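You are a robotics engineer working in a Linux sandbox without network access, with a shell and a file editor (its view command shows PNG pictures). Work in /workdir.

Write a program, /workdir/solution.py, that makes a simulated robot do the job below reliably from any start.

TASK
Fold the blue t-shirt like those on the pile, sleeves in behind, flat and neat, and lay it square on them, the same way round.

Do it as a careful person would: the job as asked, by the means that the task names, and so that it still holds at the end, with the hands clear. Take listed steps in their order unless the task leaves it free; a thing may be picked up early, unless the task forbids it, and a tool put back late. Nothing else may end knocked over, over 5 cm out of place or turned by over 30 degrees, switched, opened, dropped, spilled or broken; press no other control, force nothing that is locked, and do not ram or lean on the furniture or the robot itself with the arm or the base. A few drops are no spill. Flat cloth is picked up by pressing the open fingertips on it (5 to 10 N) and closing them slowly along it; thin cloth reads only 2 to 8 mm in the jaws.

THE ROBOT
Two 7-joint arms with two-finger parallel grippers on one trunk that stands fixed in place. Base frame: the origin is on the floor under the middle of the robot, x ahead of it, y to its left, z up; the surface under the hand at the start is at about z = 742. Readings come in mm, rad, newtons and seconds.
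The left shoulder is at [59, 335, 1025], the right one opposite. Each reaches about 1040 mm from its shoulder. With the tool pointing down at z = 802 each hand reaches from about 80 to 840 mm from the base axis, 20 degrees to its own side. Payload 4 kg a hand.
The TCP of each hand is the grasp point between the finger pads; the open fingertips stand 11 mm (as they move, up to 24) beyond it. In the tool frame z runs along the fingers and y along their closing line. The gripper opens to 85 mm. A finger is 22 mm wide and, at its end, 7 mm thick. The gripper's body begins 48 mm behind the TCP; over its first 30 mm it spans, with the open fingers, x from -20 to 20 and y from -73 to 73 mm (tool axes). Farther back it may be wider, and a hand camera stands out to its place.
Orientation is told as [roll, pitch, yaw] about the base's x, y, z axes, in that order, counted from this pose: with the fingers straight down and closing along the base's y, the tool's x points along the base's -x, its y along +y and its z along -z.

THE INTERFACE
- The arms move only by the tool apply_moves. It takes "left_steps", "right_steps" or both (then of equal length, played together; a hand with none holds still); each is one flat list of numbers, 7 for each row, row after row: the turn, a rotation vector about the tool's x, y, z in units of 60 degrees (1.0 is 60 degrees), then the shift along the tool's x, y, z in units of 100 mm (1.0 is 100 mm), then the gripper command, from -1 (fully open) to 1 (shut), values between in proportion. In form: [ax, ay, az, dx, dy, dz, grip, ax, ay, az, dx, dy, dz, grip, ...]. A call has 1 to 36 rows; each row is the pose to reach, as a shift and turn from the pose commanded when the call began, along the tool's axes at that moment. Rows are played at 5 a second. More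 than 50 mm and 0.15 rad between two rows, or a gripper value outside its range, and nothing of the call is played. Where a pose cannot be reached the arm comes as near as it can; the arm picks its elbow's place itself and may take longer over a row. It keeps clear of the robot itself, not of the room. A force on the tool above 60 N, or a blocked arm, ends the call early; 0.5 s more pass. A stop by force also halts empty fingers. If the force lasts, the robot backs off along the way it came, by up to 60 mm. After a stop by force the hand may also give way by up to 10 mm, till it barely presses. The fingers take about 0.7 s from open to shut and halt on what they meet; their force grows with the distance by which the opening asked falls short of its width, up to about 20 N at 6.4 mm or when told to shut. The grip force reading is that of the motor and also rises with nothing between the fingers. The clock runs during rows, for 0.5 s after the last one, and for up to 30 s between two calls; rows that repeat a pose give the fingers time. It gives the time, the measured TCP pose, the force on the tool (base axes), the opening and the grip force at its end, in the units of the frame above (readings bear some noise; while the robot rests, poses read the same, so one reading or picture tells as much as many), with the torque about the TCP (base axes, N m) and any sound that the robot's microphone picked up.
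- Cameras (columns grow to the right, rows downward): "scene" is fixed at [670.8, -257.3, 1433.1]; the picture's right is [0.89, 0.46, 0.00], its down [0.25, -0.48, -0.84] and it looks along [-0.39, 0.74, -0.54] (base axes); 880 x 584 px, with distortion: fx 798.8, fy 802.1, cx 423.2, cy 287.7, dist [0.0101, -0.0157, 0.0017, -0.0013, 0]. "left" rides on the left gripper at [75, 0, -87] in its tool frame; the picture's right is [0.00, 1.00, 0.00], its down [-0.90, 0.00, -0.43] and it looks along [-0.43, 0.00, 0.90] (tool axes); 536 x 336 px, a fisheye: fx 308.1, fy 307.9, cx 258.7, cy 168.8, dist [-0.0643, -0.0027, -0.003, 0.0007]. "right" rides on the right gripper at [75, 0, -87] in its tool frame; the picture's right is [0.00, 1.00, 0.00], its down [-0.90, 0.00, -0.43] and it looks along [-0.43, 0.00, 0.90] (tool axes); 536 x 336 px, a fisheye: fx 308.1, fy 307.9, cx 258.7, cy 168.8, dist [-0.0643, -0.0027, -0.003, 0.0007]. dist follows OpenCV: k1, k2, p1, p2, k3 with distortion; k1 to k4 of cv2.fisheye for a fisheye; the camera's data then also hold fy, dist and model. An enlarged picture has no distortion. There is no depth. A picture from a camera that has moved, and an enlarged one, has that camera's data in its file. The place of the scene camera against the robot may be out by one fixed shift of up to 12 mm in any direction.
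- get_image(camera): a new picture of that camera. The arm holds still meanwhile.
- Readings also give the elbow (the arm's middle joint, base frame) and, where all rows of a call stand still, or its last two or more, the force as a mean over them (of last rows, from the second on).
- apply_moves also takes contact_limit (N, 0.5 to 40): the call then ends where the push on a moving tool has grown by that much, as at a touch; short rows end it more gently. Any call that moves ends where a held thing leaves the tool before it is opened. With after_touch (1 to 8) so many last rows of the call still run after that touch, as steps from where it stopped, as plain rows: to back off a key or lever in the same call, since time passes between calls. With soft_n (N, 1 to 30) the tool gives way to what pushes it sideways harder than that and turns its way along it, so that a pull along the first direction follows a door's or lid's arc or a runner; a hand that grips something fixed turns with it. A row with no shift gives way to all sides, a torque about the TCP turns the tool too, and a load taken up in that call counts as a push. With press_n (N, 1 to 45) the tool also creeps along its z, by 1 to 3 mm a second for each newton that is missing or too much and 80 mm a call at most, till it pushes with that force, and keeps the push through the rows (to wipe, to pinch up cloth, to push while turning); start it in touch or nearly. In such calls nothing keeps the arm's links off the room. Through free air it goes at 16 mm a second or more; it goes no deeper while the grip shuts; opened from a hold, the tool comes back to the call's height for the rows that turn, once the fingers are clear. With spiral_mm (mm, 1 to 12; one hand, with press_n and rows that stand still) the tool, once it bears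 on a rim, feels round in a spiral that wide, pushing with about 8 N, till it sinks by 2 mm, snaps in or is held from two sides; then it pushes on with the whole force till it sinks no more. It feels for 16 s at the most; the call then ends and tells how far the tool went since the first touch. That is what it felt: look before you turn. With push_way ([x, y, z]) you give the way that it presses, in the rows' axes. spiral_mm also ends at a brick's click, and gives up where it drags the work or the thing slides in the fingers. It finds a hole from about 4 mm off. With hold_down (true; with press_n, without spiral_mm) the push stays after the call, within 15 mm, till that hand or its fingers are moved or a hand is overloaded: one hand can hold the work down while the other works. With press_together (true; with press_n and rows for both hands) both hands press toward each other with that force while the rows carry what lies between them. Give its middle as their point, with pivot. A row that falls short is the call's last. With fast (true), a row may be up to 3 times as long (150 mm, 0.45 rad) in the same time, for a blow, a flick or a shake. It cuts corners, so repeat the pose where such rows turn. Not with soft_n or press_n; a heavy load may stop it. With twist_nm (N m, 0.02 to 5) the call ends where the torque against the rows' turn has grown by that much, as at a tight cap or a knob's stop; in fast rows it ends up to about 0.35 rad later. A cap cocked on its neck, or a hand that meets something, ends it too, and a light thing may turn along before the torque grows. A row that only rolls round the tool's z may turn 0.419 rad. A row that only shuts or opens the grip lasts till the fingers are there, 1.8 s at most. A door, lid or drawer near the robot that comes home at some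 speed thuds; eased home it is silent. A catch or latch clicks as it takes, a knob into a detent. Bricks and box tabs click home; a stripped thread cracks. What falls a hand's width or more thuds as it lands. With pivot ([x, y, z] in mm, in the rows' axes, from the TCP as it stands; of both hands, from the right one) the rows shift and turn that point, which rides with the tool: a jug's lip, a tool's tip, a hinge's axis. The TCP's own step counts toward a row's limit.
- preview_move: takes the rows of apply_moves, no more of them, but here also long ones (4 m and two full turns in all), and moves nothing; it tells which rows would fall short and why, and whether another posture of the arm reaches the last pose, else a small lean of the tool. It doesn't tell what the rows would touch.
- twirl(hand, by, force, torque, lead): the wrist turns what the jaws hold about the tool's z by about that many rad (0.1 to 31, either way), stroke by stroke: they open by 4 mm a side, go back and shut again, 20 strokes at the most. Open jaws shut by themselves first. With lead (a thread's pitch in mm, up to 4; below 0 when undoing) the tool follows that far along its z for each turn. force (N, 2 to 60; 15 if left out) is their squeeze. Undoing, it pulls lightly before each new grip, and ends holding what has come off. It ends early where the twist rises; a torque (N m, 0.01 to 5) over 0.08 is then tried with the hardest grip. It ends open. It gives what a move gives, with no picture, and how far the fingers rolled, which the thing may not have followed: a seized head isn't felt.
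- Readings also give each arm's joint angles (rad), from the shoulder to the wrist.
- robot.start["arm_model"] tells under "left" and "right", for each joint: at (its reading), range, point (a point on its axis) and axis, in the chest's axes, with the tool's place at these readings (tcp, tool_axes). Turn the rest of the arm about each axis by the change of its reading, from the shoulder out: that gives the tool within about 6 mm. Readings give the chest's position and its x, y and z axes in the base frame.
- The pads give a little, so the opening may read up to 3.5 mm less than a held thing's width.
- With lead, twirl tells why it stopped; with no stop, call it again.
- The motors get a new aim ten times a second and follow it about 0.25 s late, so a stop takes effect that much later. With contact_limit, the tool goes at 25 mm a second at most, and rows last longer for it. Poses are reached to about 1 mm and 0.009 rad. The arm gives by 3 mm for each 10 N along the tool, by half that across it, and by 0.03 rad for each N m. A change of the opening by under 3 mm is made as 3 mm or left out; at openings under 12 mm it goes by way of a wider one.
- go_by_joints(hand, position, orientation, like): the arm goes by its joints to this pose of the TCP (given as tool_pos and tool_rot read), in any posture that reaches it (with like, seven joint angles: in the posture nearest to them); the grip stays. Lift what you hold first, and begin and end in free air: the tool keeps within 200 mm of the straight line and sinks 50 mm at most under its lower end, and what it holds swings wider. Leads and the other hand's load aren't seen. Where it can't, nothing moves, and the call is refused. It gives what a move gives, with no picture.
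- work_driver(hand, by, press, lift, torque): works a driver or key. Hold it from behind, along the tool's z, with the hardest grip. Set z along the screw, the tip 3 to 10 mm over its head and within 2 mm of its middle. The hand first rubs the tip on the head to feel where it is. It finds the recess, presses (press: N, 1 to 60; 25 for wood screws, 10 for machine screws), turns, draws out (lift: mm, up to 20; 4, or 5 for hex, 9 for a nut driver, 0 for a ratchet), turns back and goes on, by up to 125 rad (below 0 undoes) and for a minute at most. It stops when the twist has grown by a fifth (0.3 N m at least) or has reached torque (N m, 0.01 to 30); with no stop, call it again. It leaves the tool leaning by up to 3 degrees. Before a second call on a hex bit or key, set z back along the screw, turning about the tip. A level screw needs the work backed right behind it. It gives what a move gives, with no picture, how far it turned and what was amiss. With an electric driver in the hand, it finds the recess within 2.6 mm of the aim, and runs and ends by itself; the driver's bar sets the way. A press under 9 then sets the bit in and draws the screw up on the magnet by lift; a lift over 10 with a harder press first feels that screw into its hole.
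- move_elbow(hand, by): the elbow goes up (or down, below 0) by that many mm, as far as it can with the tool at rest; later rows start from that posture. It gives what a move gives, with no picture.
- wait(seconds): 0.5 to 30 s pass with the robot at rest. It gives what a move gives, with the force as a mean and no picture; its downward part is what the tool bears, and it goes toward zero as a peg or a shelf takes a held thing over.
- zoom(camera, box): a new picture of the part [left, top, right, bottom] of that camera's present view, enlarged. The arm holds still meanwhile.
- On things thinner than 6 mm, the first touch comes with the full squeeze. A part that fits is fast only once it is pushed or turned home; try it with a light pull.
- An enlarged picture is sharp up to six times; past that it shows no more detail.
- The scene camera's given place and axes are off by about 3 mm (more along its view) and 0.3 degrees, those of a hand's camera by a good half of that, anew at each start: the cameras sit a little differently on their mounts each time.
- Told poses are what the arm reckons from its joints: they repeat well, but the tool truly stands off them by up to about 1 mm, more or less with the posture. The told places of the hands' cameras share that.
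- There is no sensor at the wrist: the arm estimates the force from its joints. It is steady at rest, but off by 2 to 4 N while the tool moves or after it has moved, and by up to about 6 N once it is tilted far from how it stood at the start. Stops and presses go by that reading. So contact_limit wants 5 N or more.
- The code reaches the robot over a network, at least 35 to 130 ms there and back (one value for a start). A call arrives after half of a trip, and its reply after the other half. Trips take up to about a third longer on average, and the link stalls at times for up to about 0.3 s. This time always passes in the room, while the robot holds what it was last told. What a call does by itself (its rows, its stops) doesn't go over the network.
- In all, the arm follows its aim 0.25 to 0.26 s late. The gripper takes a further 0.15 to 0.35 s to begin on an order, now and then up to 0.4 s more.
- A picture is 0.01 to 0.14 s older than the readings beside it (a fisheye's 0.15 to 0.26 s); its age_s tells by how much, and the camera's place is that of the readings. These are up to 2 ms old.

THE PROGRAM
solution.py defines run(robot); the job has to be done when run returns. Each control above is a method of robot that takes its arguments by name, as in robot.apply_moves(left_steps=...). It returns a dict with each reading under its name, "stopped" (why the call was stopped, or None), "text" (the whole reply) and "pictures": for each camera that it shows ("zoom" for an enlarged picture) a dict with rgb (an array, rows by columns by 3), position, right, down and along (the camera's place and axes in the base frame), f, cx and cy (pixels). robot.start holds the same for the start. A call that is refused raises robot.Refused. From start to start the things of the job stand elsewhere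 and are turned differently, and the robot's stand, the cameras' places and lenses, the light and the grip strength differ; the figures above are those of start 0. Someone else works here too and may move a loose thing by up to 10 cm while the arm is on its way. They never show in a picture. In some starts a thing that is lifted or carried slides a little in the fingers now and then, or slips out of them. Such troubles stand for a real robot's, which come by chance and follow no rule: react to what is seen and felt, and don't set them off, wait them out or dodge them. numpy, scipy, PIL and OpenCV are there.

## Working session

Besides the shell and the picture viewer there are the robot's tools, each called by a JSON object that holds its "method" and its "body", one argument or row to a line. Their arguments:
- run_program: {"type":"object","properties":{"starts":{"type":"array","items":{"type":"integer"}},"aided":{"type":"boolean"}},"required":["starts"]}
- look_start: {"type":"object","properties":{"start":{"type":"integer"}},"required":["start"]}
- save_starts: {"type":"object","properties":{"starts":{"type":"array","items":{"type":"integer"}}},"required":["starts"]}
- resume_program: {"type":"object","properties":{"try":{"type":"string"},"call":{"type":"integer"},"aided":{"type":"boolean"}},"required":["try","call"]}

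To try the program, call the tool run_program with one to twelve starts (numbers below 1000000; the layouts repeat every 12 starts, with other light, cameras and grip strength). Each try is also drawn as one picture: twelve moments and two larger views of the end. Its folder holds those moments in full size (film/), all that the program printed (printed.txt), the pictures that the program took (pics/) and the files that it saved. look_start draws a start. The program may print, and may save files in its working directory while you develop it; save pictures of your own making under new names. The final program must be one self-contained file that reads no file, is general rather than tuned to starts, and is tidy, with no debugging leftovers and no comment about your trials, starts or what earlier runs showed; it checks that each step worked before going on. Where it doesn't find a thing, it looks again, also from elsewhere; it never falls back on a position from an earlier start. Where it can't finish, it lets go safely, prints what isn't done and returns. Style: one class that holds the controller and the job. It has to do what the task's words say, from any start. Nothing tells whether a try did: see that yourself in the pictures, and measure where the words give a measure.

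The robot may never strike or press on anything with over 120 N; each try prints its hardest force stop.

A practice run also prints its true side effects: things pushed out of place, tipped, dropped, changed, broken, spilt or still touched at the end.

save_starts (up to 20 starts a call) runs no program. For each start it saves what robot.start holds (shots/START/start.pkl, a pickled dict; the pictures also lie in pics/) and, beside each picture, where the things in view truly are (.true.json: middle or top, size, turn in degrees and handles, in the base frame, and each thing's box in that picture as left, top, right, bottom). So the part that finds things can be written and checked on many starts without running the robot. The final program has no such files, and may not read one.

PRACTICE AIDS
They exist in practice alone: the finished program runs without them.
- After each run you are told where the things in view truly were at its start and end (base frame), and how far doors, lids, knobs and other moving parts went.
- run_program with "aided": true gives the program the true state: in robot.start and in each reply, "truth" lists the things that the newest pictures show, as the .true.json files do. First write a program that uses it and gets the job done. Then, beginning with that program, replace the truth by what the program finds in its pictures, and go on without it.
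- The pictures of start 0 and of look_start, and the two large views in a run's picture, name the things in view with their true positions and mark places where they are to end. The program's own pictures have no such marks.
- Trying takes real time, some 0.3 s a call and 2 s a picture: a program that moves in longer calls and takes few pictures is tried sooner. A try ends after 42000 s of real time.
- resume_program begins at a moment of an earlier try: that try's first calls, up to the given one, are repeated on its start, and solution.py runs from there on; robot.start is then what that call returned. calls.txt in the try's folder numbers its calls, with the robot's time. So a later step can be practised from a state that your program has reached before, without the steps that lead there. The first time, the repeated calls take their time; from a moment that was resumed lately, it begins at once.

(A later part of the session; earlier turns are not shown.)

```bash
cd /workdir; sed -n 800,1140p dev/core.py
```

```text
        for hand in sorted(HANDS, key=lambda h: leg[h][0]):
            leg[hand][4:6] = self.easy_lean(hand, leg[hand][:3], self.arm_points(OTHER[hand], leg[OTHER[hand]]))
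        return leg

    def swing(self, centre, z, width, facing=0.0, start=None):
        """Legs that take the held edge to a new place, from `start` if given, and turn it on the way."""
        now = np.r_[self.between() if start is None else start, self.span(), self.facing()]
        steps = np.linspace(now, np.r_[centre, z, width, facing], 2 + int(abs(facing - now[4]) / 25))
        return [self.abreast(p[:2], *p[2:]) for p in steps[1:]]

    def farthest(self, width, z, reach=985):
        """How far ahead the hands can hold the shirt at height z."""
        aside = [np.hypot(self.middle + SIDE[h] * width / 2 - s[1], z - s[2]) for h, s in self.shoulder.items()]
        return min(self.far - 60, self.shoulder["left"][0] + np.sqrt(reach ** 2 - max(aside) ** 2))

    def stretch(self, centre, z, width):
        """Widens the hold until the held edge is taut; returns the width at which it just is."""
        def pull():
            return (self.reading["right_wrist_force"][1] - self.reading["left_wrist_force"][1]) / 2

        slack = min(pull(), 0.5)
        for _ in range(12):
            if pull() - slack > 2.3 or width >= 800:
                break
            width = min(width + (10 if pull() - slack > 1.4 else 20), 800)
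            self.carry(HANDS, self.abreast(centre, z, width))
        return width - excess(pull() - slack - 2) / 0.3

    def lay_down(self, start, end, length, width, facing=0.0):
        """Lays the hanging shirt on the table along the way from `start` to `end`, and lets go."""
        along, run = unit(end - start), np.linalg.norm(end - start)
        self.carry(HANDS, *({**leg, "speed": 250} for leg in self.swing(start, TABLE + length + 20, width, facing)),
                   {"rows": 2}, self.abreast(start + 40 * along, TABLE + min(length - 30, run - 70), width, facing),
                   self.abreast(end - 55 * along, TABLE + 40, width, facing),
                   {**self.abreast(end, TABLE + 10, width, facing), "speed": 200}, speed=350)
        self.let_go(HANDS, 25 * along)
        self.view = (start[1] + end[1]) / 2

    def lay_out(self, length):
        """Lifts the shirt by two corners, pulls it taut and lays it out towards the robot."""
        width, z = self.span(), TABLE + length + 130
        centre = np.array([self.farthest(width, z) - 90, self.middle])
        self.carry(HANDS, self.abreast(centre - (70, 0), 0.4 * TABLE + 0.6 * z, width - 50),
                   self.abreast(centre, z, width - 25), self.abreast(centre, z, width))
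        width, end = self.stretch(centre, z, width), self.near + 55
        start = min(end + length + 50, self.farthest(width, TABLE + length + 20))
        self.lay_down(np.array([start, self.middle]), np.array([end, self.middle]), length, width)

    # ------------------------------------------------------------------ spreading

    def lane(self, hand):
        """From which y to which a hand can trail the shirt towards its own side."""
        ends = self.side * np.array([self.pile_edge(self.pile, self.pile_angle), self.table_edge()])
        low, high = sorted(SIDE[hand] * ends)
        start = max(low + 50, -230)
        return SIDE[hand] * start, SIDE[hand] * min(start + LANE, high - 40)

    def trail(self, hand):
        """Hangs the shirt from one hand and trails it out on the table; returns the corner at its far end."""
        side, other, x = SIDE[hand], OTHER[hand], 520 + (self.near - 180) / 2
        start, end = self.lane(hand)
        down = [{hand: pose((x, start + share * (end - start)), TABLE + 820 - 690 * share), "speed": speed}
                for share, speed in ((0.05, 130), (0.2, 270), (1, 400))]
        down[-1][other] = self.lookout(start + side * 120, x - self.near)
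        self.carry([hand], {hand: pose(z=self.pose[hand][2] + 200)},
                   {hand: pose((x, start), TABLE + 820, lean=(0, 0)), other: self.lookout(start - side * 400)},
                   {"rows": 3}, *down)
        shape = self.see_shirt([self.picture(other)])[0]
        points = rim(shape)
        return corner(shape, points[np.argmax(np.linalg.norm(points - self.pose[hand][:2], axis=1))])

    def take_up(self, shape, tips):
        """Pinches the shirt with the hand that has room to trail it: at that hand's tip, or else at an outlying bit.

        Taken on the hand's own side, the shirt comes down with the same face up again; else with the other.
        """
        points = rim(shape)[::3]
        offsets = points - points.mean(0)
        outlying = (np.linalg.norm(offsets, axis=1) - 0.3 * offsets[:, 0] + self.chance.normal(0, 5, len(points))
                    - 10 * excess(self.near + 10 - points[:, 0]))
        efforts = {h: np.linalg.norm(points - self.shoulder[h][:2], axis=1) for h in HANDS}
        hand = max(HANDS, key=lambda h: SIDE[h] * np.diff(self.lane(h))[0] - 9 * excess(efforts[h].min() - 760))
        bias = (0.5 if self.face_up else -0.5) * SIDE[hand] * offsets[:, 1]
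        point = points[np.argmax(outlying + bias - 0.7 * excess(np.abs(efforts[hand] - 520) - 260))]
        if hand in tips and np.linalg.norm(tips[hand] - self.shoulder[hand][:2]) < 860:
            point = tips[hand]
        self.pinch(self.touching({hand: corner(shape, point)}), over=170)
        return hand

    def shake_out(self, shape, tips):
        """Finds opposite corners of the shirt by letting it hang, and lays it out from them."""
        hand = self.take_up(shape, tips)
        for enough in (570, 590, 0) if area(shape) > 90e3 else (np.inf, 590, 590, 0):
            tip = self.trail(hand)
            if np.linalg.norm([*tip[0], TABLE] - self.pose[hand][:3]) > enough:
                break
            self.move({hand: pose(z=TABLE + 60)}, {hand: pose(gap=50)}, {hand: pose(z=TABLE + 200)})
            self.pinch(self.touching({hand: tip}))
        self.pinch(self.touching({OTHER[hand]: tip}))
        self.lay_out(500)

    def triangle_of(self, shape):
        """The apex of a shirt laid out from opposite corners and, if that is a sleeve, both sleeve tips, left first."""
        points = rim(shape)
        apex = points[np.argmax(points[:, 0])]
        ends = [points[np.argmax(points @ (-0.5, s))] for s in (1, -1)]
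        hem, sleeve = sorted(ends, key=lambda p: np.linalg.norm(p - apex))
        self.note("triangle", apex[0] - (hem[0] + sleeve[0]) / 2, *(np.linalg.norm(a - b) for a, b in ((hem, sleeve), (apex, sleeve), (apex, hem))))
        if (apex[0] - (hem[0] + sleeve[0]) / 2 < 400 or np.linalg.norm(hem - sleeve) < 670
                or np.linalg.norm(apex - sleeve) < 620 or area(shape) < 150e3):
            return apex, None
        return apex, sorted((apex, sleeve), key=lambda p: -p[1])

    def spread(self, shape, sleeves):
        """Lays the shirt out from both sleeves, which turns it over."""
        self.pinch(self.pair({h: corner(shape, p) for h, p in zip(HANDS, sleeves)}, np.array([500, self.middle])))
        self.lay_out(560)

    def open_out(self, shape, ring):
        """Takes the next step towards a flat shirt with its print on top and its hem away from the robot."""
        apex, sleeves = self.triangle_of(shape)
        if sleeves:
            self.face_up = not ring
        if sleeves and self.face_up and self.may_try("sleeves"):
            self.spread(shape, sleeves)
            return
        self.tries.clear()
        if sleeves:
            self.shake_out(shape, dict(zip(HANDS, sleeves if self.face_up else sleeves[::-1])))
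        else:
            self.shake_out(shape, dict.fromkeys(HANDS, apex) if 55e3 < area(shape) < 210e3 else {})

    # ------------------------------------------------------------------ folding

    def long_fold(self):
        """Where the halved shirt is pinched on its long fold line, as seen from the middle of the cross fold."""
        aside = self.side * (self.size[1] / 2 + 8)
        return np.array([(14, aside), (CROSS_FOLD - 60, aside)])

    def hands_at(self, fold_end, collar_end):
        """The hand that comes from the shirt's side of the pile takes the collar end of the long fold."""
        return dict(zip(HANDS[::-self.side], (fold_end, collar_end)))

    def place_for_halving(self):
        """Where and across which direction the cross fold is put down, so that the long fold can be taken next."""
        places = [(self.pile, self.pile_angle)]
        push = self.best_push(self.awkwardness)
        if push is not None:
            places.append(self.push_path(*push, 1)[:2])
        in_pile = depth_in(hull(np.vstack([p + CORNERS * self.size / 2 @ axes(a) for p, a in places])))
        folds = np.mgrid[self.near:self.far:20, self.right:self.left:20].reshape(2, -1).T
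        folds = folds[self.side * folds[:, 1] > self.pile_edge(*places[-1])]
        low, high = (self.near + 15, self.right - 30), (self.far - 40, self.left + 30)
        choices = []
        for facing in range(-70, 71, 10):
            frame = axes(facing + 180)
            outline = folds[:, None] + np.vstack([HALVED, HALVED * (1, -1)]) @ frame
            seams = {h: folds + SIDE[h] * HALF_WIDTH * way(facing + 90) for h in HANDS}
            cost = (self.strain(seams, 740) + self.strain({h: p + 400 * frame[0] for h, p in seams.items()}, 830)
                    + 2 * self.strain(self.hands_at(*(folds + p @ frame for p in self.long_fold())), 690)
                    + 6 * (excess(low - outline) + excess(outline - high)).max((1, 2))
                    + 10 * excess(in_pile(outline.reshape(-1, 2)).reshape(len(folds), -1).max(1) + 40)
                    + 0.7 * abs(facing + 30 * self.side) + 0.05 * np.abs(folds[:, 1] - self.middle))
            choices.append((cost.min(), folds[np.argmin(cost)], facing))
        self.note("halving cost", min(c[0] for c in choices))
        return min(choices, key=lambda c: c[0])[1:]

    def halve(self, shape, hem, angle, across):
        """Lifts the shirt by both side seams and lays it down on its lower half."""
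        seams = hem + (CROSS_FOLD + 3) * way(angle) + np.outer((-1, 1), across)
        seams += np.outer((depth_in(shape)(seams) - 17) * (-1, 1), unit(across))
        fold, facing = self.place_for_halving()
        self.pinch(self.pair({h: (p, angle + 90) for h, p in zip(HANDS, seams)}, fold, facing, give=15), gap=36)
        width, length = self.span() + 10, COLLAR - CROSS_FOLD + 10
        start = fold - (length + 31) * way(facing)
        lifted = 0.6 * self.between()[:2] + 0.4 * start
        self.carry(HANDS, self.abreast(lifted, TABLE + length + 100, width, self.facing()), speed=300)
        self.lay_down(start, fold, length, width, facing)
        self.face_up = False

    def long_fold_on(self, shape, emblem):
        """The ends of the long fold line and the length of the shirt if it lies neatly halved, else None."""
        fold, angle, across, miss = fit_end(shape, 55, emblem[1] + np.arange(-8, 9, 4))
        angle = emblem[1] + 0.7 * wrap(bearing(across) - 90 - emblem[1])
        frame, aside = axes(angle), self.long_fold()[0, 1]
        local, (start, offset) = ((p - emblem[0]) @ frame.T for p in (GRID[shape], fold))
        line = local[np.abs(local[:, 1] - aside) < 10, 0]
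        self.note("halved", miss, start, offset, wrap(angle - emblem[1]), local[:, 0].max(), len(line) and (line.min(), line.max()))
        if (miss > 7 or abs(start + RING - CROSS_FOLD) > 22 or abs(offset) > 25 or not len(line)
                or abs(local[:, 0].max() - COLLAR + RING) > 28 or np.ptp(line) < 280):
            return None
        hem = RING + 2 * start - 28
        ends = line.min() + 14, min(hem - 32, line.max() - 18)
        return [(emblem[0] + (d, aside) @ frame, angle) for d in ends], COLLAR - RING - line.min()

    def pinch_through(self, places):
        """Pinches all layers of the halved shirt; the thickness in the fingers tells whether the lower ones came."""
        hand = HANDS[self.side < 0]
        for gap, force in ((54, 11), (70, 16), (84, 8)):
            self.pinch(places, gap, force=force)
            self.carry(HANDS, {**{h: pose(z=TABLE + 70) for h in HANDS}, "speed": 100})
            if self.reading[hand + "_width"] > 4.6 or gap == 84:
                return
            self.move({h: pose(z=TABLE + 8) for h in HANDS})
            self.let_go(HANDS)

    def fold_onto_pile(self, ends, length):
        """Hangs the halved shirt from its long fold line and lays it on the pile in a zigzag."""
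        facing, frame = self.pile_angle - 90 * self.side, axes(self.pile_angle)
        self.pinch_through(self.pair(self.hands_at(*ends), self.pile, facing, give=12))
        width, half = self.span() + 7, self.size[1] / 2 + 4
        along = 15 + (width - 7 - length) / 2

        def over(aside):
            return self.pile + (along, self.side * aside) @ frame

        lifted = np.r_[self.between()[:2] - 130 * self.side * way(ends[0][1] + 90), self.top + 484]
        lifted[0] += excess(470 - lifted[0])
        self.carry(HANDS, self.abreast(lifted[:2], lifted[2], width, self.facing()),
                   *self.swing(over(half), lifted[2], width, facing, lifted), {"rows": 3}, speed=260)
        self.zigzag(lambda aside, height: self.abreast(over(aside), self.top + height, width, facing), half)
        self.let_go(HANDS, 25 * self.side * frame[1])
        self.press_flat()

    def zigzag(self, at, half):
        """Lays the hanging side across the pile, doubles the front back over it and sets down the held fold."""
        self.carry(HANDS, at(83 - half, 380), {"rows": 3}, at(-41 - half, 262), {"rows": 2}, at(0, half - 10),
                   at(half - 25, 19), speed=150)

    def press_flat(self):
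        """Presses down the two corners in which the cross fold is bent over."""
        hand, legs = HANDS[self.side > 0], []
        for aside in (self.side, -self.side):
            spot = self.pile + (self.size / 2 - (24, 34)) * (-1, aside) @ axes(self.pile_angle)
            legs += [{hand: pose(spot, self.top + 85, gap=36)}, {hand: pose(z=self.top + 15), "speed": 120}, {"rows": 2},
                     {hand: pose(z=self.top + 85), "speed": 200}]
        self.attempt(*legs)
        self.move({hand: pose(z=self.top + 170)})

    def inspect(self):
        """Measures the pile with the shirt on it; returns what is amiss, or None."""
        pictures = [self.over_pile(shift) for shift in (-70, 70)]
        top = self.height_of_pile(pictures)
        cloth, ring, pale = self.cloth_in(pictures, top - ROUNDING)
        outline = (rim(largest(cloth, "the pile")) - self.pile) @ axes(self.pile_angle).T
        emblem = read_print(*self.cloth_in(pictures, top)[1:])
        self.note("inspect", top, outline.min(0) + self.size / 2, outline.max(0) - self.size / 2,
                  emblem and ((emblem[0] - self.pile) @ axes(self.pile_angle).T, emblem[1] - self.pile_angle))
        if top < self.top + 3 or emblem is None:
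            return "the shirt does not lie face up on the pile"
        if (np.abs(outline).max(0) - self.size / 2).max() > 28:
            return "the shirt sticks out from the pile"
        offset = (emblem[0] - self.pile) @ axes(self.pile_angle).T - (RING - (CROSS_FOLD + COLLAR) / 2, 0)
        if np.abs(offset).max() > 25 or abs(wrap(emblem[1] - self.pile_angle)) > 10:
            return "the shirt does not lie square on the pile"
        return None

    def take_off_pile(self):
        """Takes the shirt off the pile and puts it back on the table."""
        hand = min(HANDS, key=lambda h: np.linalg.norm(self.pile - self.shoulder[h][:2]) - 150 * self.side * SIDE[h])
        place = self.pile + self.chance.normal(0, 25, 2), self.pile_angle
        self.pinch(self.touching({hand: place}, self.top + 10), over=170)
        self.recover()
        self.locate_pile()

    # ------------------------------------------------------------------ the job

    def note(self, *a):
        pass

    def may_try(self, step):
        """Counts a try of a step; after a few the shirt is shaken out anew instead."""
        self.tries[step] += 1
        return self.tries[step] <= 3

    def advance(self):
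        """Does the step that the shirt's state calls for; returns whether it is now to be looked for on the pile."""
        found = self.find_shirt()
        if found is None or area(found[0]) < 15e3:
            return True
        shape, ring, emblem = found
        halved = emblem and area(shape) < 260e3 and self.long_fold_on(shape, emblem)
        if halved and self.may_try("long fold"):
            self.locate_pile()
            if self.shift_pile(self.awkwardness):
                return False
            self.face_up = True
            self.fold_onto_pile(*halved)
            return True
        hem, angle, across, miss = fit_end(shape, CROSS_FOLD + 20, range(150, 211, 10))
        self.note("hem", hem, angle, across, miss)
        if miss < 6 and area(shape) > 210e3 and self.may_try("cross fold"):
            self.halve(shape, hem, angle, across)
        elif not self.make_room():
            self.open_out(shape, ring)
        return False

    def safely(self, step):
        """Runs a step; if it fails, says why and lets go. Returns whether it went through, and its result."""
        try:
            return True, step()
        except (Trouble, self.robot.Refused) as trouble:
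            print("Setback:", trouble)
            self.setbacks += 1
            if step != self.recover:
                self.safely(self.recover)
            return False, None

    def elapsed(self):
        return self.reading["time"] - self.robot.start["time"]

    def run(self):
        if not any(self.safely(self.set_up)[0] for _ in range(3)):
            print("Not done: the table and the pile were not found.")
            return
        fault = "the shirt is not folded"
        while fault and self.setbacks < 14 and self.elapsed() < LAST_STEP:
            went, on_pile = self.safely(self.advance)
            if not went:
                self.safely(self.locate_pile)
            if on_pile:
                went, fault = self.safely(self.inspect)
                fault = fault if went else "the shirt could not be checked"
                if fault and self.elapsed() > LAST_START:
                    break
                if fault:
                    print("Setback:", fault)
                    self.safely(self.take_off_pile)
                    fault = "the shirt is not folded"
        self.safely(lambda: self.shift_pile(self.displacement))
        if fault:
            print(f"Not done: {fault}.")
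        if np.linalg.norm(self.pile - self.home[0]) > 45:
            print("Not done: the pile is not back in its place.")


def run(robot):
    Folder(robot).run()
```

```bash
cd /workdir; cat dev/hooks.py; tail -60 dev/sim.py; cat runs/016_start152/log.txt 2>/dev/null | head -80; ls runs
```

```text
# ---- development log
_CFG = {}
_LOCAL = str(getattr(__import__('sys').modules.get('__main__'), '__file__', '')).endswith('dev/sim.py')
class _Stop(BaseException): pass
import time as _time, builtins as _b
_log = open("log.txt", "w", buffering=1); _t0 = _time.time(); _n = [0]
def _p(self, *a): _b.print(f"[{_time.time()-_t0:.0f} t={self.reading['time']:.1f}]", *a, file=_log)
def _r(v):
    if isinstance(v, np.ndarray) and v.size > 20: return "mask"
    if isinstance(v, dict): return {k[0]: _r(x) for k, x in v.items()} if "rgb" not in v else "pic"
    if isinstance(v, (tuple, list)): return [_r(x) for x in v]
    if isinstance(v, np.ndarray): return [int(round(x)) for x in v.ravel() if x == x]
    return round(float(v), 1) if isinstance(v, (float, np.floating)) else v
def _wrap(name, after=None):
    f = getattr(Folder, name)
    def g(self, *a, **k):
        if after is None: _p(self, ">", name, *_r(a), *(f"{x}={_r(y)}" for x, y in k.items()))
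        try: out = f(self, *a, **k)
        except Trouble as e: _p(self, "TROUBLE in", name, e); raise
        if after: after(self, out, *a, **k)
        return out
    setattr(Folder, name, g)
def _mv(self, out, *a, **k):
    L = self.reading
    _p(self, "  mv", *(f"{h[0]}{_r(self.pose[h])} F{L[h+'_wrist_force'][0]:.0f},{L[h+'_wrist_force'][1]:.0f},{L[h+'_wrist_force'][2]:.0f} w{L[h+'_width']} e{_r(L[h+'_tool_pos'] - self.frame[h][0])} q{[round(float(x), 1) for x in L[h+'_joint angles']]}".replace(", ", ",") for h in HANDS if any(h in l for l in a)), "" if out else ("CUT", L["stopped"], [v for k, v in L.items() if "reach" in k]), L.get("sound", ""))
_last = {}
def _save(self, pics, z, y, polys=(), shape=None):
    vs = [top_view(p, z) for p in pics]; w = [s[..., None] * (1e3 if i == 0 else 1.) for i, (v, s) in enumerate(vs)]
    im = (sum(v * x for (v, s), x in zip(vs, w)) / (sum(w) + 1e-6)).astype(np.uint8)[..., ::-1].copy()
    for P, c in (*([(rim(shape), (0, 0, 255))] if shape is not None else []), *((p, (0, 255, 0)) for p in polys)): cv2.polylines(im, [np.round((P - ORIGIN) / CELL)[:, ::-1].astype(np.int32)], False, c, 1)
    c = int((y - ORIGIN[1]) / CELL); r = int((self.near - 40 - ORIGIN[0]) / CELL); im = im[r:r + 320, c - 200:c + 200][::-1, ::-1].copy()
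    cv2.putText(im, f"{self.reading['time']:.0f}", (2, 14), 0, .5, (0, 0, 255)); cv2.imwrite(f"top_{_n[0]:02d}.png", im)
def _see(self, out, pics):
    _n[0] += 1; _p(self, "see", _n[0], "area", int(area(out[0]) / 1000), "ring", out[1], _r(out[2])); _last["see"] = pics, TABLE + 3, self.view; _last["shape"] = out[0]; _save(self, *_last["see"], shape=out[0])
def _note(self, *a):
    _p(self, *_r(a))
    if a[0] == "hem" and a[4] < 12: _save(self, *_last["see"], [a[1] + np.array([(336, 1), (0, 1), (0, -1), (336, -1)]) @ [way(a[2]), a[3]]], _last["shape"])
    if a[0] == "inspect" and _LOCAL: _p(self, self.robot.verdict())
    if a[0] == "inspect": _n[0] += 1; _save(self, [_last["pic"]], a[1], self.pile[1], [self.pile + CORNERS[[0, 1, 2, 3, 0]] * self.size / 2 @ axes(self.pile_angle)])
Folder.note = _note
def _pl(self, out, *a, **k): _p(self, "pile", *_r((self.pile, self.pile_angle, self.size, self.top)))
def _plan(self, out, *a): _p(self, "plan", *_r((self.near, self.far, self.right, self.left, self.middle, out)))
for _k in "press_flat pinch trail spread shake_out lay_out lay_down halve fold_onto_pile push_pile take_off_pile recover take_up_posture".split(): _wrap(_k)
for _k, _f in dict(attempt=_mv, see_shirt=_see, find_pile=_pl, measure_pile=_pl, feel_top=_pl, locate_pile=_pl, set_up=_plan, place_for_halving=_plan, inspect=_plan).items(): _wrap(_k, _f)
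import os as _os, inspect as _i
def _cfg(k, d): return _os.environ.get(k, _CFG.get(k, d))
_carry = Folder.carry
def _split(self, hands, *legs, **k):
    if _LOCAL or not {"halve", "fold_onto_pile"} & {f.function for f in _i.stack(0)} or not _cfg("SHOTS", 0): return _carry(self, hands, *legs, **k)
    for group in [[l] for l in legs if len(l) > 1] if _cfg("SHOTS", 0) == 2 else [legs]:
        _carry(self, hands, *group, **k); _p(self, "  scene"); self.robot.get_image(camera="scene")
Folder.carry = _split
if _cfg("STOP", ""):
    def _stop(self, *a): raise _Stop
    for _k in _cfg("STOP", "").split(): setattr(Folder, _k, _stop)
for _kv in _os.environ.get("SET", "").split():
    globals()[_kv.split("=")[0]] = float(_kv.split("=")[1])
def _picture(self, hand):
    self.reading = self.robot.wait(seconds=0.5); reply = self.robot.get_image(camera=hand); _last["pic"] = reply["pictures"][hand]
    for T in reply.get("truth", ()):
        if "own_corners" in T:
            s = str({k: np.round(v).astype(int).tolist() for k, v in T.items() if k in ("own_corners", "neck", "corners", "top_z")})
            if s != _last.get("truth"): _p(self, "  truth", s); _last["truth"] = s
    return _last["pic"]
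Folder.picture = _picture
LAST_START = float(_cfg("LAST_START", 0)); LAST_STEP = float(_cfg("LAST_STEP", 300))
def _measure(self, tag, camera="scene"):
    if _LOCAL: _p(self, tag, self.robot.verdict()); return
    for T in self.robot.get_image(camera=camera).get("truth", ()):
        if "own_corners" in T:
            loc = lambda P: np.round(np.c_[(np.atleast_2d(P)[:, :2] - self.pile) @ axes(self.pile_angle).T, np.atleast_2d(P)[:, 2] - 781]).astype(int).tolist()
            _p(self, "MEASURE", tag, *(f"{k}={loc(T[k])}".replace(" ", "") for k in ("corners", "own_corners", "neck", "centre") if k in T), "top", T.get("top_z", 0) - 781)
if _cfg("ZLAB", 0):
    def _zig(self, at, half):
        for i, path in enumerate(_cfg("ZLAB", 0)):
            if i: self.carry(HANDS, at(60, 200), at(half, 490), {"rows": 5}, speed=250)
            self.carry(HANDS, *(l for v, h, *r in path for l in (at(v, h), *({"rows": x} for x in r))), at(half - 22, 26), speed=150)
            _measure(self, path)
    Folder.zigzag = _zig
_inspect = Folder.inspect
def _ins(self):
    out = _inspect(self); _last["inspected"] = 1; _measure(self, "final", "left" if self.pile[1] - 0 > -70 else "right")
    if _cfg("PAT", 0):
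        hand = "left" if self.pile[1] > 0 else "right"; frame = axes(self.pile_angle)
        spots = [self.pile + np.array(p) @ frame for p in ((-150, -95), (-60, -110), (40, -110), (-150, 100))]
        P = self.touching({hand: (spots[0], self.pile_angle + 90)}, give=0)[hand]
        self.move({**self.out_of_the_way(OTHER[hand], self.pile[1]), hand: pose(P[:2], self.top + 120, P[3], P[4:6], 40)})
        self.attempt(*(l for s in spots for l in ({hand: pose(s, self.top + 80)}, {hand: pose(z=self.top + 18), "speed": 120}, {"rows": 2}, {hand: pose(z=self.top + 80), "speed": 150})))
        self.move({hand: pose(z=self.top + 200)}); out = _inspect(self); _measure(self, "patted", "left" if self.pile[1] - 0 > -70 else "right")
    if _cfg("END", 0): raise _Stop
    return out
Folder.inspect = _ins
def run(robot):
    try:
        f = Folder(robot); f.run()
        if _cfg("TAKEOFF", 0) and _last.get("inspected"):
            def dump(tag):
                for T in ([] if _LOCAL else f.robot.get_image(camera="left" if f.pile[1] > 0 else "right").get("truth", ())):
                    if "shirt" in str(T.get("name", T)): _p(f, "DUMP", tag, {k: (np.round(v).astype(int).tolist() if isinstance(v, (list, float)) and k != "handles" else v) for k, v in T.items() if k != "box"})
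            _last["inspected"] = 0; f.inspect(); dump("home"); f.safely(f.take_off_pile); dump("off"); f.find_shirt()
    except _Stop: print('stopped')
    except (TimeoutError, SystemExit): raise
    except Exception:
        import traceback; print("Traceback", traceback.format_exc()[-900:])
        c = s.c; X = c.X[:, :3] + [0, 0, TZ]; T = c.tri; n = np.cross(X[T[:, 1]] - X[T[:, 0]], X[T[:, 2]] - X[T[:, 0]]); vn = np.zeros_like(X)
        for k in range(3): np.add.at(vn, T[:, k], n)
        vn /= np.linalg.norm(vn, axis=1)[:, None] + 1e-9; A = np.zeros((len(T), 3, 4)); A[..., 0] = (.4 + .65 * abs(vn @ [-.3, .3, .9]))[T]; A[..., 1:3] = (c.uv - [0, 486])[T]
        a = s.pile[2]; P = s.pile[:2] + PILE[:, ::-1] @ np.array([[np.cos(a), np.sin(a)], [-np.sin(a), np.cos(a)]]); tr, at = [], []
        for i in range(len(P)):
            for f0, f1 in ((0, .25), (.25, .5), (.5, .75), (.75, 1)):
                u, v = (P[i] + f * (P[i - 1] - P[i]) for f in (f0, f1)); m = s.pile[:2]; um, vm = (u + m) / 2, (v + m) / 2
                for t in ((u, v, um), (v, vm, um), (um, vm, m)): tr.append([[*x, 781] for x in t]); at.append([[.97, s.local(x)[1], s.local(x)[0] + 13, 1] for x in t])
                tr += [[[*u, 781], [*v, 781], [*u, 744]], [[*v, 744], [*v, 781], [*u, 744]]]; at += [[[.35, 0, 0, 0]] * 3] * 2
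        return X[T], n, A, np.array(tr), np.array(at, float)
    def shade(s, o): return o[..., :1] * np.where(o[..., 3:] > .5, paint(o[..., 1], o[..., 2]), [50, 95, 138])
    def get_image(s, camera):
        h = camera; R = s.R[h]; pic = {k: v for k, v in s.d["pictures"]["left"].items() if k != "rgb"}
        dn, al = np.array([-.9019, 0, -.432]), np.array([-.432, 0, .9019]); pic.update(position=s.p[h] + R @ [75, 0, -87], right=R[:, 1], down=R @ dn, along=R @ al)
        e, E = s.camerr[h]; true = dict(pic, position=pic["position"] + R @ e, **{k: R @ E @ R.T @ pic[k] for k in ("right", "down", "along")})
        if not hasattr(s, "rays"):
            u, v = np.meshgrid((np.arange(536) - pic["cx"]) / pic["f"], (np.arange(336) - pic["cy"]) / pic["fy"]); r = np.hypot(u, v) + 1e-9; t = r.copy(); k = pic["dist"]
            for _ in range(12): t = r / (1 + t ** 2 * (k[0] + t ** 2 * (k[1] + t ** 2 * (k[2] + t ** 2 * k[3]))))
            s.rays = np.stack([u / r * np.sin(t), v / r * np.sin(t), np.cos(t)], -1).astype(np.float32)
        d = s.rays @ np.array([true["right"], true["down"], true["along"]], np.float32); C = true["position"]; t = (TZ - C[2]) / np.minimum(d[..., 2], -1e-4); x, y = C[0] + t * d[..., 0], C[1] + t * d[..., 1]
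        im = np.full((336, 536, 3), 120, np.float32); inx = x > s.lo[0]; im[inx & (y > s.lo[1]) & (y < s.hi[1])] = (200, 180, 150); im[inx & (y < s.lo[1] - 50)] = (95, 115, 150); im[inx & (y > s.hi[1] + 50)] = (50, 48, 48); im[x > s.hi[0]] = (110, 50, 35)
        W, n, A, tr, at = s.geometry(); A[..., 3] = (np.einsum("ij,ij->i", n, C - W[:, 0]) > 0)[:, None]; W = np.r_[W, tr]; A = np.r_[A, at]
        uv = project(true, W); ok = (uv > -5000).all((1, 2)); o, z = s.c.draw(np.concatenate([uv, np.linalg.norm(W - C, axis=2)[..., None]], 2)[ok], A[ok]); m = z < 1e8; im[m] = s.shade(o[m])
        for k, (a, b, r) in enumerate(s.frames(HS[h == "left"], s.q[HS[h == "left"]])):
            for P in a + np.linspace(0, 1, 14)[:, None] * (b - a):
                u = project(true, P)
                if u[0] > -5000: cv2.circle(im, (int(u[0]), int(u[1])), int(300 * r / np.linalg.norm(P - C)), (190, 180, 180) if k < 3 else (12, 10, 10), -1)
        im[s.fing[85 if s.w[h] > 65 else 45]] = (10, 7, 7); im = cv2.GaussianBlur(im, (0, 0), .8) + s.rng.standard_normal(im.shape, np.float32) * 3
        pic["rgb"] = np.clip(im, 0, 255).astype(np.uint8); s.k += 1
        if s.save > 1: cv2.imwrite(f"{s.k:03d}_{h}.png", pic["rgb"][..., ::-1])
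        if s.move and s.k == 2 and s.rng.random() < s.move:
            dxy = s.rng.normal(0, 40, 2)
            if s.rng.random() < .5: s.c.X[:, :2] += [dxy[0], abs(dxy[1])]
            else: s.pile[:2] += [dxy[0], -abs(dxy[1])]; s.pile0 = s.pile.copy()
        s.snap(True); return {**s.read(), "pictures": {h: pic}}
    def snap(s, force=False):
        if not s.save or not (force or s.dense) or s.film and s.film[-1][0] > s.awake - (.5 if force else 2.5): return
        W, n, A, tr, at = s.geometry(); A[..., 3] = (n[:, 2] > 0)[:, None]; back = A[..., 3] < .5; W = np.r_[W, tr]; A[..., 0] *= np.where(back, 1.25, 1); A = np.r_[A, at]; yc = s.lo[1] + 750 + np.clip(-(s.lo[1] + 750), -150, 150)
        f = lambda W: np.stack([180 - (W[..., 1] - yc) / 4, 200 - (W[..., 0] - s.lo[0]) / 4 - (W[..., 2] - TZ) / 16, -W[..., 2]], -1)
        o, z = s.c.draw(f(W), A); im = np.where((z < 1e8)[..., None], s.shade(o), [200, 180, 150])[:212, :360].clip(0, 255).astype(np.uint8)[..., ::-1].copy()
        cv2.rectangle(im, *(tuple(f(np.array([*p, TZ]))[:2].astype(int).tolist()) for p in (s.lo, s.hi)), (0, 0, 0))
        for h, col in zip(HS, ((0, 0, 255), (0, 160, 0))): cv2.circle(im, tuple(f(s.p[h])[:2].astype(int).tolist()), 4, col, -1 if s.w[h] < 9 else 1)
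        cv2.putText(im, f"{s.t:.0f}", (2, 26), 0, .5, (0, 0, 0)); s.film.append((s.awake, im))
    def verdict(s):
        c = s.c; L = s.local(c.X[:, :2]); lo, hi = L.min(0), L.max(0); neck = L[c.key[4]]; T = c.tri; X = c.X[:, :3]; chest = np.linalg.norm(c.uv[T].mean(1) - [0, 486], axis=1) < 110
        up = np.cross(X[T[:, 1]] - X[T[:, 0]], X[T[:, 2]] - X[T[:, 0]])[chest, 2]; dp = s.pile - s.pile0; e = np.r_[-180 - lo[0], hi[0] - 180, -139 - lo[1], hi[1] - 139]
        ok = e.max() < 15 and e.min() > -25 and (up > 0).mean() > .95 and abs(neck[1]) < 25 and neck[0] > 130 and np.hypot(*dp[:2]) < 50
        return f"RESULT {s.n} {'OK' if ok else 'bad'} t={s.t:.0f} awake={s.awake:.0f} over(near,far,right,left)={np.round(e).astype(int).tolist()} neck={np.round(neck).astype(int).tolist()} up={(up > 0).mean():.2f} top={X[:, 2].max():.0f} pile={np.hypot(*dp[:2]):.0f}/{np.degrees(dp[2]):.0f} maxF={s.maxF:.0f} KB={c.get('KB')[0]:.0f}"
if __name__ == "__main__":
    import traceback
    kw = dict((a.split("=")[0], a.split("=")[1]) for a in sys.argv[1:] if "=" in a); prog = kw.pop("prog", "/workdir/solution.py"); kw = {k: float(v) for k, v in kw.items()}; out = sys.stdout
    for n in [int(a) for a in sys.argv[1:] if "=" not in a]:
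        d = f"/workdir/sim/{n}"; os.system(f"rm -rf {d}; mkdir -p {d}"); os.chdir(d); sys.stdout = open("out.txt", "w", buffering=1); t = time.time(); s = Sim(n, **kw)
        try: runpy.run_path(prog)["run"](s)
        except (TimeoutError, SystemExit): pass
        except Exception: print("!! " + traceback.format_exc())
        s.snap(True); v = s.verdict(); print(v); T = [l.split("] ", 1)[1].strip() for l in open("log.txt") if "TROUBLE" in l or "RESULT" in l]; v += "".join("\n     " + t[:130] for t in T[:1] + [t for t in T[1:] if "RESULT" in t]); sys.stdout = out; print(v, f"wall={time.time() - t:.0f}", "warn:", sorted(s.warned), "EXC" if "Traceback" in open("out.txt").read() else "", " ".join(s.grasps) if os.environ.get("G") else "", flush=True)
        pickle.dump((s.track, s.c.tri, s.c.uv, s.lo, s.hi), open('track.pkl', 'wb')); ims = [f[1] for f in s.film]; np.save('film.npy', ims)
        for k in range(0, len(ims), 30):
            part = ims[k:k + 30]; part += [part[0] * 0] * (-len(part) % 5); cv2.imwrite(f"film{k // 30}.png", np.vstack([np.hstack(part[i:i + 5]) for i in range(0, len(part), 5)]))
[0 t=0.0] > take_up_posture left
[22 t=8.3] > take_up_posture right
[45 t=18.7]   mv l[520,600,1260,0,13,0,85] F2,-0,0 w85.0 e[0,-1,-1] q[-0.5,0.4,0.2,0.6,-0.2,1.8,0.6] r[520,-175,1260,0,13,0,85] F-1,-0,0 w85.0 e[0,0,0] q[0.5,0.3,0.2,0.8,0.0,1.8,-0.3]  
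[49 t=19.8]   truth {'corners': [[592, 146, 744], [497, 290, 753], [326, 249, 755], [409, 73, 773]], 'top_z': 883, 'own_corners': [[330, 250, 744], [458, 197, 743], [353, 121, 745], [403, 270, 743]], 'neck': [589, 139, 751]}
[54 t=22.7]   mv l[520,175,1260,0,13,0,85] F2,-2,-0 w85.0 e[1,1,0] q[0.4,0.3,0.0,0.7,0.1,1.8,-0.3] r[520,-600,1260,0,13,0,85] F-1,-1,-1 w85.0 e[0,0,-1] q[-0.5,0.4,0.3,0.6,-0.3,1.8,0.6]  
[65 t=26.7]   mv l[470,190,1260,0,5,0,85] F2,-2,2 w85.0 e[0,0,0] q[0.4,0.2,0.0,0.9,0.0,1.8,-0.3] r[520,-175,1260,0,13,0,85] F-2,-0,-1 w85.0 e[0,-1,-1] q[0.4,0.3,0.1,0.8,0.0,1.8,-0.3]  
[72 t=29.5]   mv l[520,175,1260,0,13,0,85] F2,-1,0 w85.0 e[0,0,0] q[0.4,0.3,0.0,0.7,0.1,1.8,-0.3] r[586,-190,1260,0,23,0,85] F-3,-1,-0 w85.0 e[0,0,0] q[0.4,0.3,0.1,0.8,0.1,1.6,-0.3]  
[76 t=30.6] pile [461, -342] 4.9 [350, 275] 782.0
[82 t=33.3]   mv l[511,175,1260,0,12,0,85] F1,-1,0 w85.0 e[0,1,0] q[0.4,0.3,0.0,0.8,0.1,1.8,-0.3] r[496,-432,1260,0,9,0,85] F-2,-2,-0 w85.0 e[1,1,-1] q[-0.1,0.3,0.3,0.9,-0.1,1.8,0.3]  
[91 t=36.6]   mv l[511,175,1260,0,12,0,85] F1,-2,0 w85.0 e[0,0,0] q[0.4,0.3,0.0,0.8,0.1,1.8,-0.3] r[496,-252,1260,0,9,0,85] F-1,0,0 w85.0 e[0,-1,-1] q[0.3,0.2,0.2,0.9,-0.0,1.8,-0.1]  
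[95 t=37.7] pile [462, -347] 4.7 [350, 275] 782.0
[109 t=41.5]   mv r[462,-347,809,0,0,0,20] F-2,-2,1 w20.3 e[2,1,-1] q[0.1,0.5,0.2,2.0,-0.1,0.7,0.2]  
[118 t=43.9]   mv r[464,-346,778,0,0,0,20] F-2,-2,5 w20.3 e[0,0,0] q[0.1,0.6,0.2,2.0,-0.2,0.6,0.2] ('CUT', "stopped in row 1 (right hand): the force on the tool changed by as much as was asked; the commanded pose now lies on the row's line, as far along as the tool got", []) 
[123 t=45.0]   mv r[464,-346,928,0,0,0,20] F-2,-3,0 w20.3 e[-1,0,-2] q[0.1,0.3,0.2,1.8,-0.1,1.0,0.1]  
[123 t=45.0] pile [462, -347] 4.7 [350, 275] 778.4
[123 t=45.0] pile [462, -347] 6.1 [356, 273] 778.4
[123 t=45.0] plan 177.5 930.0 -650.0 847.5 242.4 None
[129 t=47.6]   mv l[511,417,1260,0,12,0,85] F2,-2,-2 w85.0 e[1,-1,1] q[-0.1,0.3,0.1,0.8,-0.1,1.8,0.2] r[511,-175,1260,0,12,0,85] F-2,-1,0 w85.0 e[-1,-1,-1] q[0.4,0.3,0.1,0.8,0.0,1.8,-0.3]  
[138 t=51.2]   mv l[511,67,1260,0,12,0,85] F1,-2,1 w85.0 e[1,1,0] q[0.6,0.4,-0.0,0.6,0.1,1.9,-0.6] r[511,-283,1260,0,12,0,85] F-2,-0,-0 w85.0 e[0,0,-2] q[0.2,0.3,0.1,0.8,-0.0,1.8,-0.1]  
[142 t=52.3] see 1 area 38 ring False None
[142 t=52.3] hem [541, 176] -168.9 [44, -225] 24.4
[142 t=52.3] triangle 206.2 211.8 268.4 196.1
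[142 t=52.3] > shake_out mask {}
[142 t=52.3] > pinch {'l': [405, 94, 742, -119, 0, 0]} over=170
[185 t=56.4]   mv l[405,94,784,-119,0,0,42] F2,0,1 w42.3 e[0,1,0] q[0.4,0.6,-0.3,1.9,0.3,0.7,1.2] r[511,-326,1260,0,12,0,85] F-3,-1,-1 w85.0 e[0,-1,-1] q[0.1,0.3,0.2,0.9,-0.1,1.8,0.0]  
[264 t=58.2]   mv l[405,94,754,-119,0,0,42] F2,-2,2 w42.3 e[-1,1,1] q[0.4,0.7,-0.3,1.9,0.4,0.6,1.1]  
[368 t=59.8]   mv l[405,94,740,-119,0,0,42] F-0,1,22 w33.6 e[0,0,10] q[0.4,0.7,-0.3,1.9,0.4,0.6,1.1]  
[419 t=60.6]   mv l[405,94,745,-119,0,0,42] F0,-2,9 w42.7 e[0,0,4] q[0.4,0.7,-0.3,1.9,0.4,0.6,1.1]  
[600 t=63.1]   mv l[405,94,755,-119,0,0,0] F2,-1,3 w8.0 e[-1,1,1] q[0.4,0.7,-0.3,1.9,0.3,0.6,1.2]  
[600 t=63.1] > trail left
[1012 t=71.2]   mv l[519,677,872,-119,0,0,0] F2,0,0 w5.9 e[0,0,2] q[-0.7,0.8,-0.2,1.2,0.1,1.2,2.6] r[512,-23,1260,0,12,0,85] F-2,-0,-0 w85.0 e[-1,-2,-1] q[0.7,0.4,0.1,0.6,0.1,1.8,-0.6]  
[1064 t=72.3]   truth {'corners': [[612, 707, 777], [482, 699, 837], [523, 157, 751], [622, 188, 755]], 'top_z': 891, 'own_corners': [[498, 452, 752], [528, 642, 777], [492, 663, 808], [551, 163, 743]], 'neck': [461, 417, 755]}
[1064 t=72.3] see 2 area 116 ring True None
[1149 t=75.2]   mv l[519,677,942,-119,0,0,50] F2,-2,1 w50.4 e[0,1,1] q[-0.7,0.7,-0.2,1.1,0.1,1.3,2.6]  
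[1149 t=75.2] > pinch {'l': [539, 178, 742, -106, 0, 0]}
[1158 t=78.2]   mv l[539,178,784,-106,0,0,42] F1,-0,-1 w42.3 e[0,2,1] q[0.2,0.7,-0.2,1.6,0.2,0.8,1.4] r[511,-242,1260,0,12,0,85] F-2,-0,0 w85.0 e[-1,-1,-1] q[0.3,0.3,0.1,0.8,-0.0,1.8,-0.2]  
[1202 t=80.7]   mv l[539,178,754,-106,0,0,42] F1,-0,1 w42.3 e[-1,1,0] q[0.2,0.8,-0.2,1.6,0.2,0.7,1.4]  
[1232 t=81.8]   mv l[539,178,740,-106,0,0,42] F0,-1,5 w42.7 e[0,1,4] q[0.2,0.8,-0.2,1.6,0.2,0.7,1.4]  
[1450 t=88.1]   mv l[539,178,750,-106,0,0,0] F2,-1,-0 w4.9 e[-1,1,0] q[0.2,0.8,-0.2,1.6,0.2,0.7,1.4]  
[1450 t=88.1] > trail left
[1676 t=95.4]   mv l[519,677,872,-106,0,0,0] F1,-0,-1 w4.5 e[-3,2,0] q[-0.7,0.8,-0.0,1.2,0.0,1.2,2.5] r[512,-23,1260,0,12,0,85] F-2,-0,-0 w85.0 e[-1,1,-2] q[0.7,0.4,0.1,0.6,0.1,1.8,-0.6]  
[1712 t=96.5]   truth {'corners': [[649, 52, 749], [528, 684, 860], [473, 657, 820], [373, 72, 756]], 'top_z': 892, 'own_corners': [[472, 216, 750], [538, 41, 744], [578, 45, 747], [516, 665, 874]], 'neck': [500, 373, 763]}
[1712 t=96.5] see 3 area 145 ring True [[581, 391], 14.7]
[1712 t=96.5] > pinch {'r': [605, 46, 742, 82, 0, 0]}
[1798 t=99.8]   mv r[605,46,784,82,0,0,42] F-2,-2,2 w41.6 e[0,-1,0] q[0.5,1.1,-0.2,0.9,0.2,1.2,0.7]  
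[1870 t=102.3]   mv r[605,46,754,82,0,0,42] F-2,-0,1 w41.6 e[0,-1,-1] q[0.5,1.1,-0.2,0.9,0.2,1.1,0.7]  
[1902 t=103.3]   mv r[605,46,740,82,0,0,42] F-3,-2,8 w42.0 e[1,0,5] q[0.5,1.1,-0.2,0.9,0.2,1.1,0.7]  
[1996 t=106.1]   mv r[605,46,750,82,0,0,0] F-2,-1,2 w3.1 e[0,0,0] q[0.5,1.1,-0.2,0.9,0.2,1.1,0.7]  
[1996 t=106.1] > lay_out 500
[2098 t=108.9]   mv l[780,567,1372,-114,55,18,0] F4,-1,-2 w4.5 e[0,-1,1] q[-0.4,0.5,-0.1,0.5,0.1,1.1,2.3] r[780,-82,1372,74,55,19,0] F-3,1,-2 w2.8 e[-1,0,0] q[0.3,0.5,-0.2,0.5,0.2,1.1,0.9]  
[2123 t=109.8]   mv l[780,577,1372,-114,55,19,0] F2,-3,-2 w4.5 e[1,-2,1] q[-0.4,0.5,-0.1,0.5,0.1,1.1,2.3] r[780,-92,1372,74,55,18,0] F-4,2,-2 w2.8 e[-1,0,-1] q[0.2,0.5,-0.2,0.6,0.2,1.1,0.9]  
[2147 t=110.6]   mv l[780,582,1372,-114,55,19,0] F2,-3,-3 w4.5 e[0,-1,1] q[-0.4,0.5,-0.1,0.5,0.1,1.1,2.3] r[780,-97,1372,74,55,18,0] F-4,2,-2 w2.8 e[-1,0,-1] q[0.2,0.5,-0.2,0.6,0.2,1.1,0.9]  
[2170 t=111.4]   mv l[780,587,1372,-114,55,20,0] F3,-2,-3 w4.5 e[0,-1,0] q[-0.4,0.5,-0.1,0.5,0.1,1.1,2.3] r[780,-102,1372,74,54,17,0] F-4,2,-2 w2.8 e[-2,0,-1] q[0.2,0.5,-0.2,0.5,0.2,1.1,0.9]  
[2193 t=112.2]   mv l[780,592,1372,-114,55,20,0] F3,-1,-3 w4.5 e[0,0,1] q[-0.4,0.5,-0.1,0.5,0.1,1.1,2.3] r[780,-107,1372,74,54,17,0] F-4,1,-3 w2.8 e[-1,0,-1] q[0.2,0.5,-0.2,0.5,0.2,1.1,0.9]  
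[2234 t=113.8]   mv l[780,602,1372,-114,55,21,0] F3,-2,-2 w4.5 e[0,0,-1] q[-0.4,0.5,-0.1,0.5,0.1,1.1,2.3] r[780,-117,1372,74,55,16,0] F-4,1,-2 w2.8 e[-1,0,-1] q[0.2,0.5,-0.2,0.6,0.2,1.1,1.0]  
[2259 t=114.7]   mv l[780,612,1372,-114,55,22,0] F3,-4,-2 w4.5 e[0,-1,-1] q[-0.4,0.5,-0.1,0.5,0.1,1.1,2.3] r[780,-127,1372,74,55,15,0] F-4,3,-2 w2.8 e[-1,0,0] q[0.2,0.5,-0.2,0.6,0.2,1.1,1.0]  
[2259 t=114.7] > lay_down [782, 242] [232, 242] 500 735.6
[2388 t=119.0]   mv l[233,610,752,-114,0,0,0] F3,-3,1 w4.9 e[-2,0,1] q[-1.2,0.6,-0.2,2.2,0.3,0.4,2.7] r[232,-125,752,74,-2,-2,0] F-2,1,2 w2.8 e[-1,-1,-1] q[0.8,0.5,-0.1,2.4,0.3,0.3,0.1]  
[2443 t=121.2]   mv l[208,610,892,-114,0,0,26] F2,-1,1 w25.5 e[-1,0,2] q[-1.5,0.2,-0.5,2.1,0.1,0.8,2.9] r[208,-125,892,74,-2,-2,26] F-3,-2,1 w25.9 e[-1,-1,-2] q[0.6,0.1,-0.3,2.2,0.0,0.8,0.3]  
[2452 t=124.6]   mv l[511,417,1260,0,12,0,85] F2,-0,-2 w85.0 e[0,-1,0] q[0.1,0.3,0.5,0.8,-0.2,1.8,0.3] r[511,-175,1260,0,12,0,85] F-1,-1,-0 w84.7 e[-1,-2,-1] q[0.4,0.3,0.1,0.8,0.0,1.8,-0.3]  
[2456 t=125.7]   truth {'corners': [[706, -18, 745], [697, 463, 744], [216, 587, 751], [224, -139, 744]], 'top_z': 770, 'own_corners': [[697, 463, 744], [706, -18, 745], [258, -133, 743], [223, 570, 767]], 'neck': [361, 231, 748]}
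[2460 t=127.4]   mv l[511,67,1260,0,12,0,85] F2,0,1 w85.0 e[0,-1,0] q[0.7,0.4,0.3,0.6,-0.0,1.9,-0.5] r[511,-283,1260,0,12,0,85] F-1,-2,1 w85.0 e[-1,-1,-1] q[0.2,0.3,0.1,0.8,-0.0,1.8,-0.1]  
[2466 t=128.6] see 4 area 252 ring False None
[2466 t=128.6] hem [705, 221] -179.3 [6, -238] 1.9
[2466 t=128.6] > halve mask [705, 221] -179.3 [6, -238]
[2466 t=128.6] halving cost 2.6
[2466 t=128.6] plan 177.5 930.0 -650.0 847.5 242.4 [[678, 190], -30]
[2466 t=128.6] > pinch {'l': [374, 440, 742, 91, 0, 0], 'r': [386, -4, 742, 91, 0, 0]} gap=36
[2476 t=132.5]   mv l[374,440,784,91,0,0,36] F1,0,1 w35.7 e[0,0,0] q[0.1,0.5,0.6,2.2,-0.5,0.5,-0.7] r[386,-4,784,91,0,0,36] F-0,-1,0 w36.4 e[0,-1,-1] q[0.6,0.7,-0.3,1.8,0.3,0.7,0.6]  
[2498 t=135.0]   mv l[374,440,754,91,0,0,36] F3,0,0 w35.7 e[-1,0,1] q[0.0,0.6,0.5,2.2,-0.6,0.4,-0.6] r[386,-4,754,91,0,0,36] F-2,-1,2 w36.4 e[0,0,-1] q[0.6,0.7,-0.3,1.8,0.3,0.6,0.5]  
[2521 t=136.1]   mv l[374,440,740,91,0,0,36] F1,-0,7 w36.0 e[-1,1,3] q[-0.0,0.6,0.4,2.2,-0.7,0.4,-0.6] r[386,-4,740,91,0,0,36] F-3,-2,11 w36.8 e[0,0,4] q[0.6,0.8,-0.2,1.8,0.3,0.6,0.5]  
[2745 t=142.4]   mv l[374,440,750,91,0,0,0] F1,-1,-0 w2.8 e[-1,1,1] q[-0.0,0.6,0.5,2.2,-0.6,0.4,-0.6] r[386,-4,750,91,0,0,0] F-1,-1,1 w3.1 e[0,-1,-1] q[0.6,0.7,-0.3,1.8,0.3,0.6,0.5]  
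[2814 t=144.8]   mv l[354,514,1212,91,0,0,0] F1,-2,2 w2.8 e[0,-1,1] q[0.1,0.1,0.9,1.1,-0.1,1.9,-0.9] r[366,60,1212,91,4,6,0] F-2,-1,-0 w3.1 e[-2,-1,-1] q[0.7,0.4,-0.4,0.7,0.2,1.9,0.6]  
[2814 t=144.8] > lay_down [330, 390] [678, 190] 370.0 454.5 -30
[2945 t=149.2]   mv l[791,387,752,59,5,0,0] F1,-0,2 w2.8 e[-1,1,0] q[0.1,1.3,0.6,0.6,-0.5,1.3,-0.8] r[564,-7,752,59,0,0,0] F-2,-0,2 w2.8 e[0,-1,-1] q[0.6,0.9,0.1,1.2,-0.1,0.9,0.5]  
[3017 t=152.0]   mv l[813,374,892,59,5,0,26] F2,-0,-1 w25.9 e[-1,1,-2] q[0.1,1.1,0.6,0.5,-0.6,1.4,-0.8] r[586,-19,892,59,0,0,26] F-2,-2,0 w25.9 e[-1,-1,-2] q[0.6,0.8,0.1,1.0,-0.1,1.3,0.5]  
[3024 t=154.8]   mv l[511,465,1260,0,12,0,85] F1,-0,0 w84.7 e[1,-1,-1] q[-0.1,0.3,0.5,0.8,-0.2,1.9,0.4] r[511,-175,1260,0,12,0,85] F-1,-1,0 w85.0 e[-1,-1,-2] q[0.6,0.3,0.3,0.8,-0.0,1.8,-0.3]  
[3030 t=156.0]   truth {'corners': [[808, 391, 753], [596, 542, 762], [309, 122, 752], [570, -26, 745]], 'top_z': 773, 'own_corners': [[567, 520, 762], [309, 122, 752], [411, 45, 743], [642, 486, 743]], 'neck': [384, 353, 744]}
[3039 t=158.6]   mv l[511,115,1260,0,12,0,85] F2,-2,1 w84.7 e[0,1,0] q[0.7,0.4,0.3,0.7,-0.1,1.8,-0.4] r[511,-235,1260,0,12,0,85] F-2,0,-0 w85.0 e[-1,-1,-1] q[0.5,0.3,0.4,0.9,-0.1,1.8,-0.1]  
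[3044 t=159.7] see 5 area 175 ring False None
002_start2
003_start2
004_start4
004_start7
004_start8
006_start1
006_start13
006_start19
006_start31
006_start67
006_start7
006_start8
007_start7
008_start7
009_start110
009_start111
009_start114
009_start115
009_start116
009_start117
010_start110
010_start111
010_start114
010_start115
010_start116
010_start117
011_start121
011_start122
011_start123
011_start126
011_start127
011_start128
012_start121
013_start121
014_start121
015_start132
015_start135
015_start136
015_start138
015_start139
015_start141
016_start145
016_start148
016_start149
016_start152
016_start154
016_start155
```

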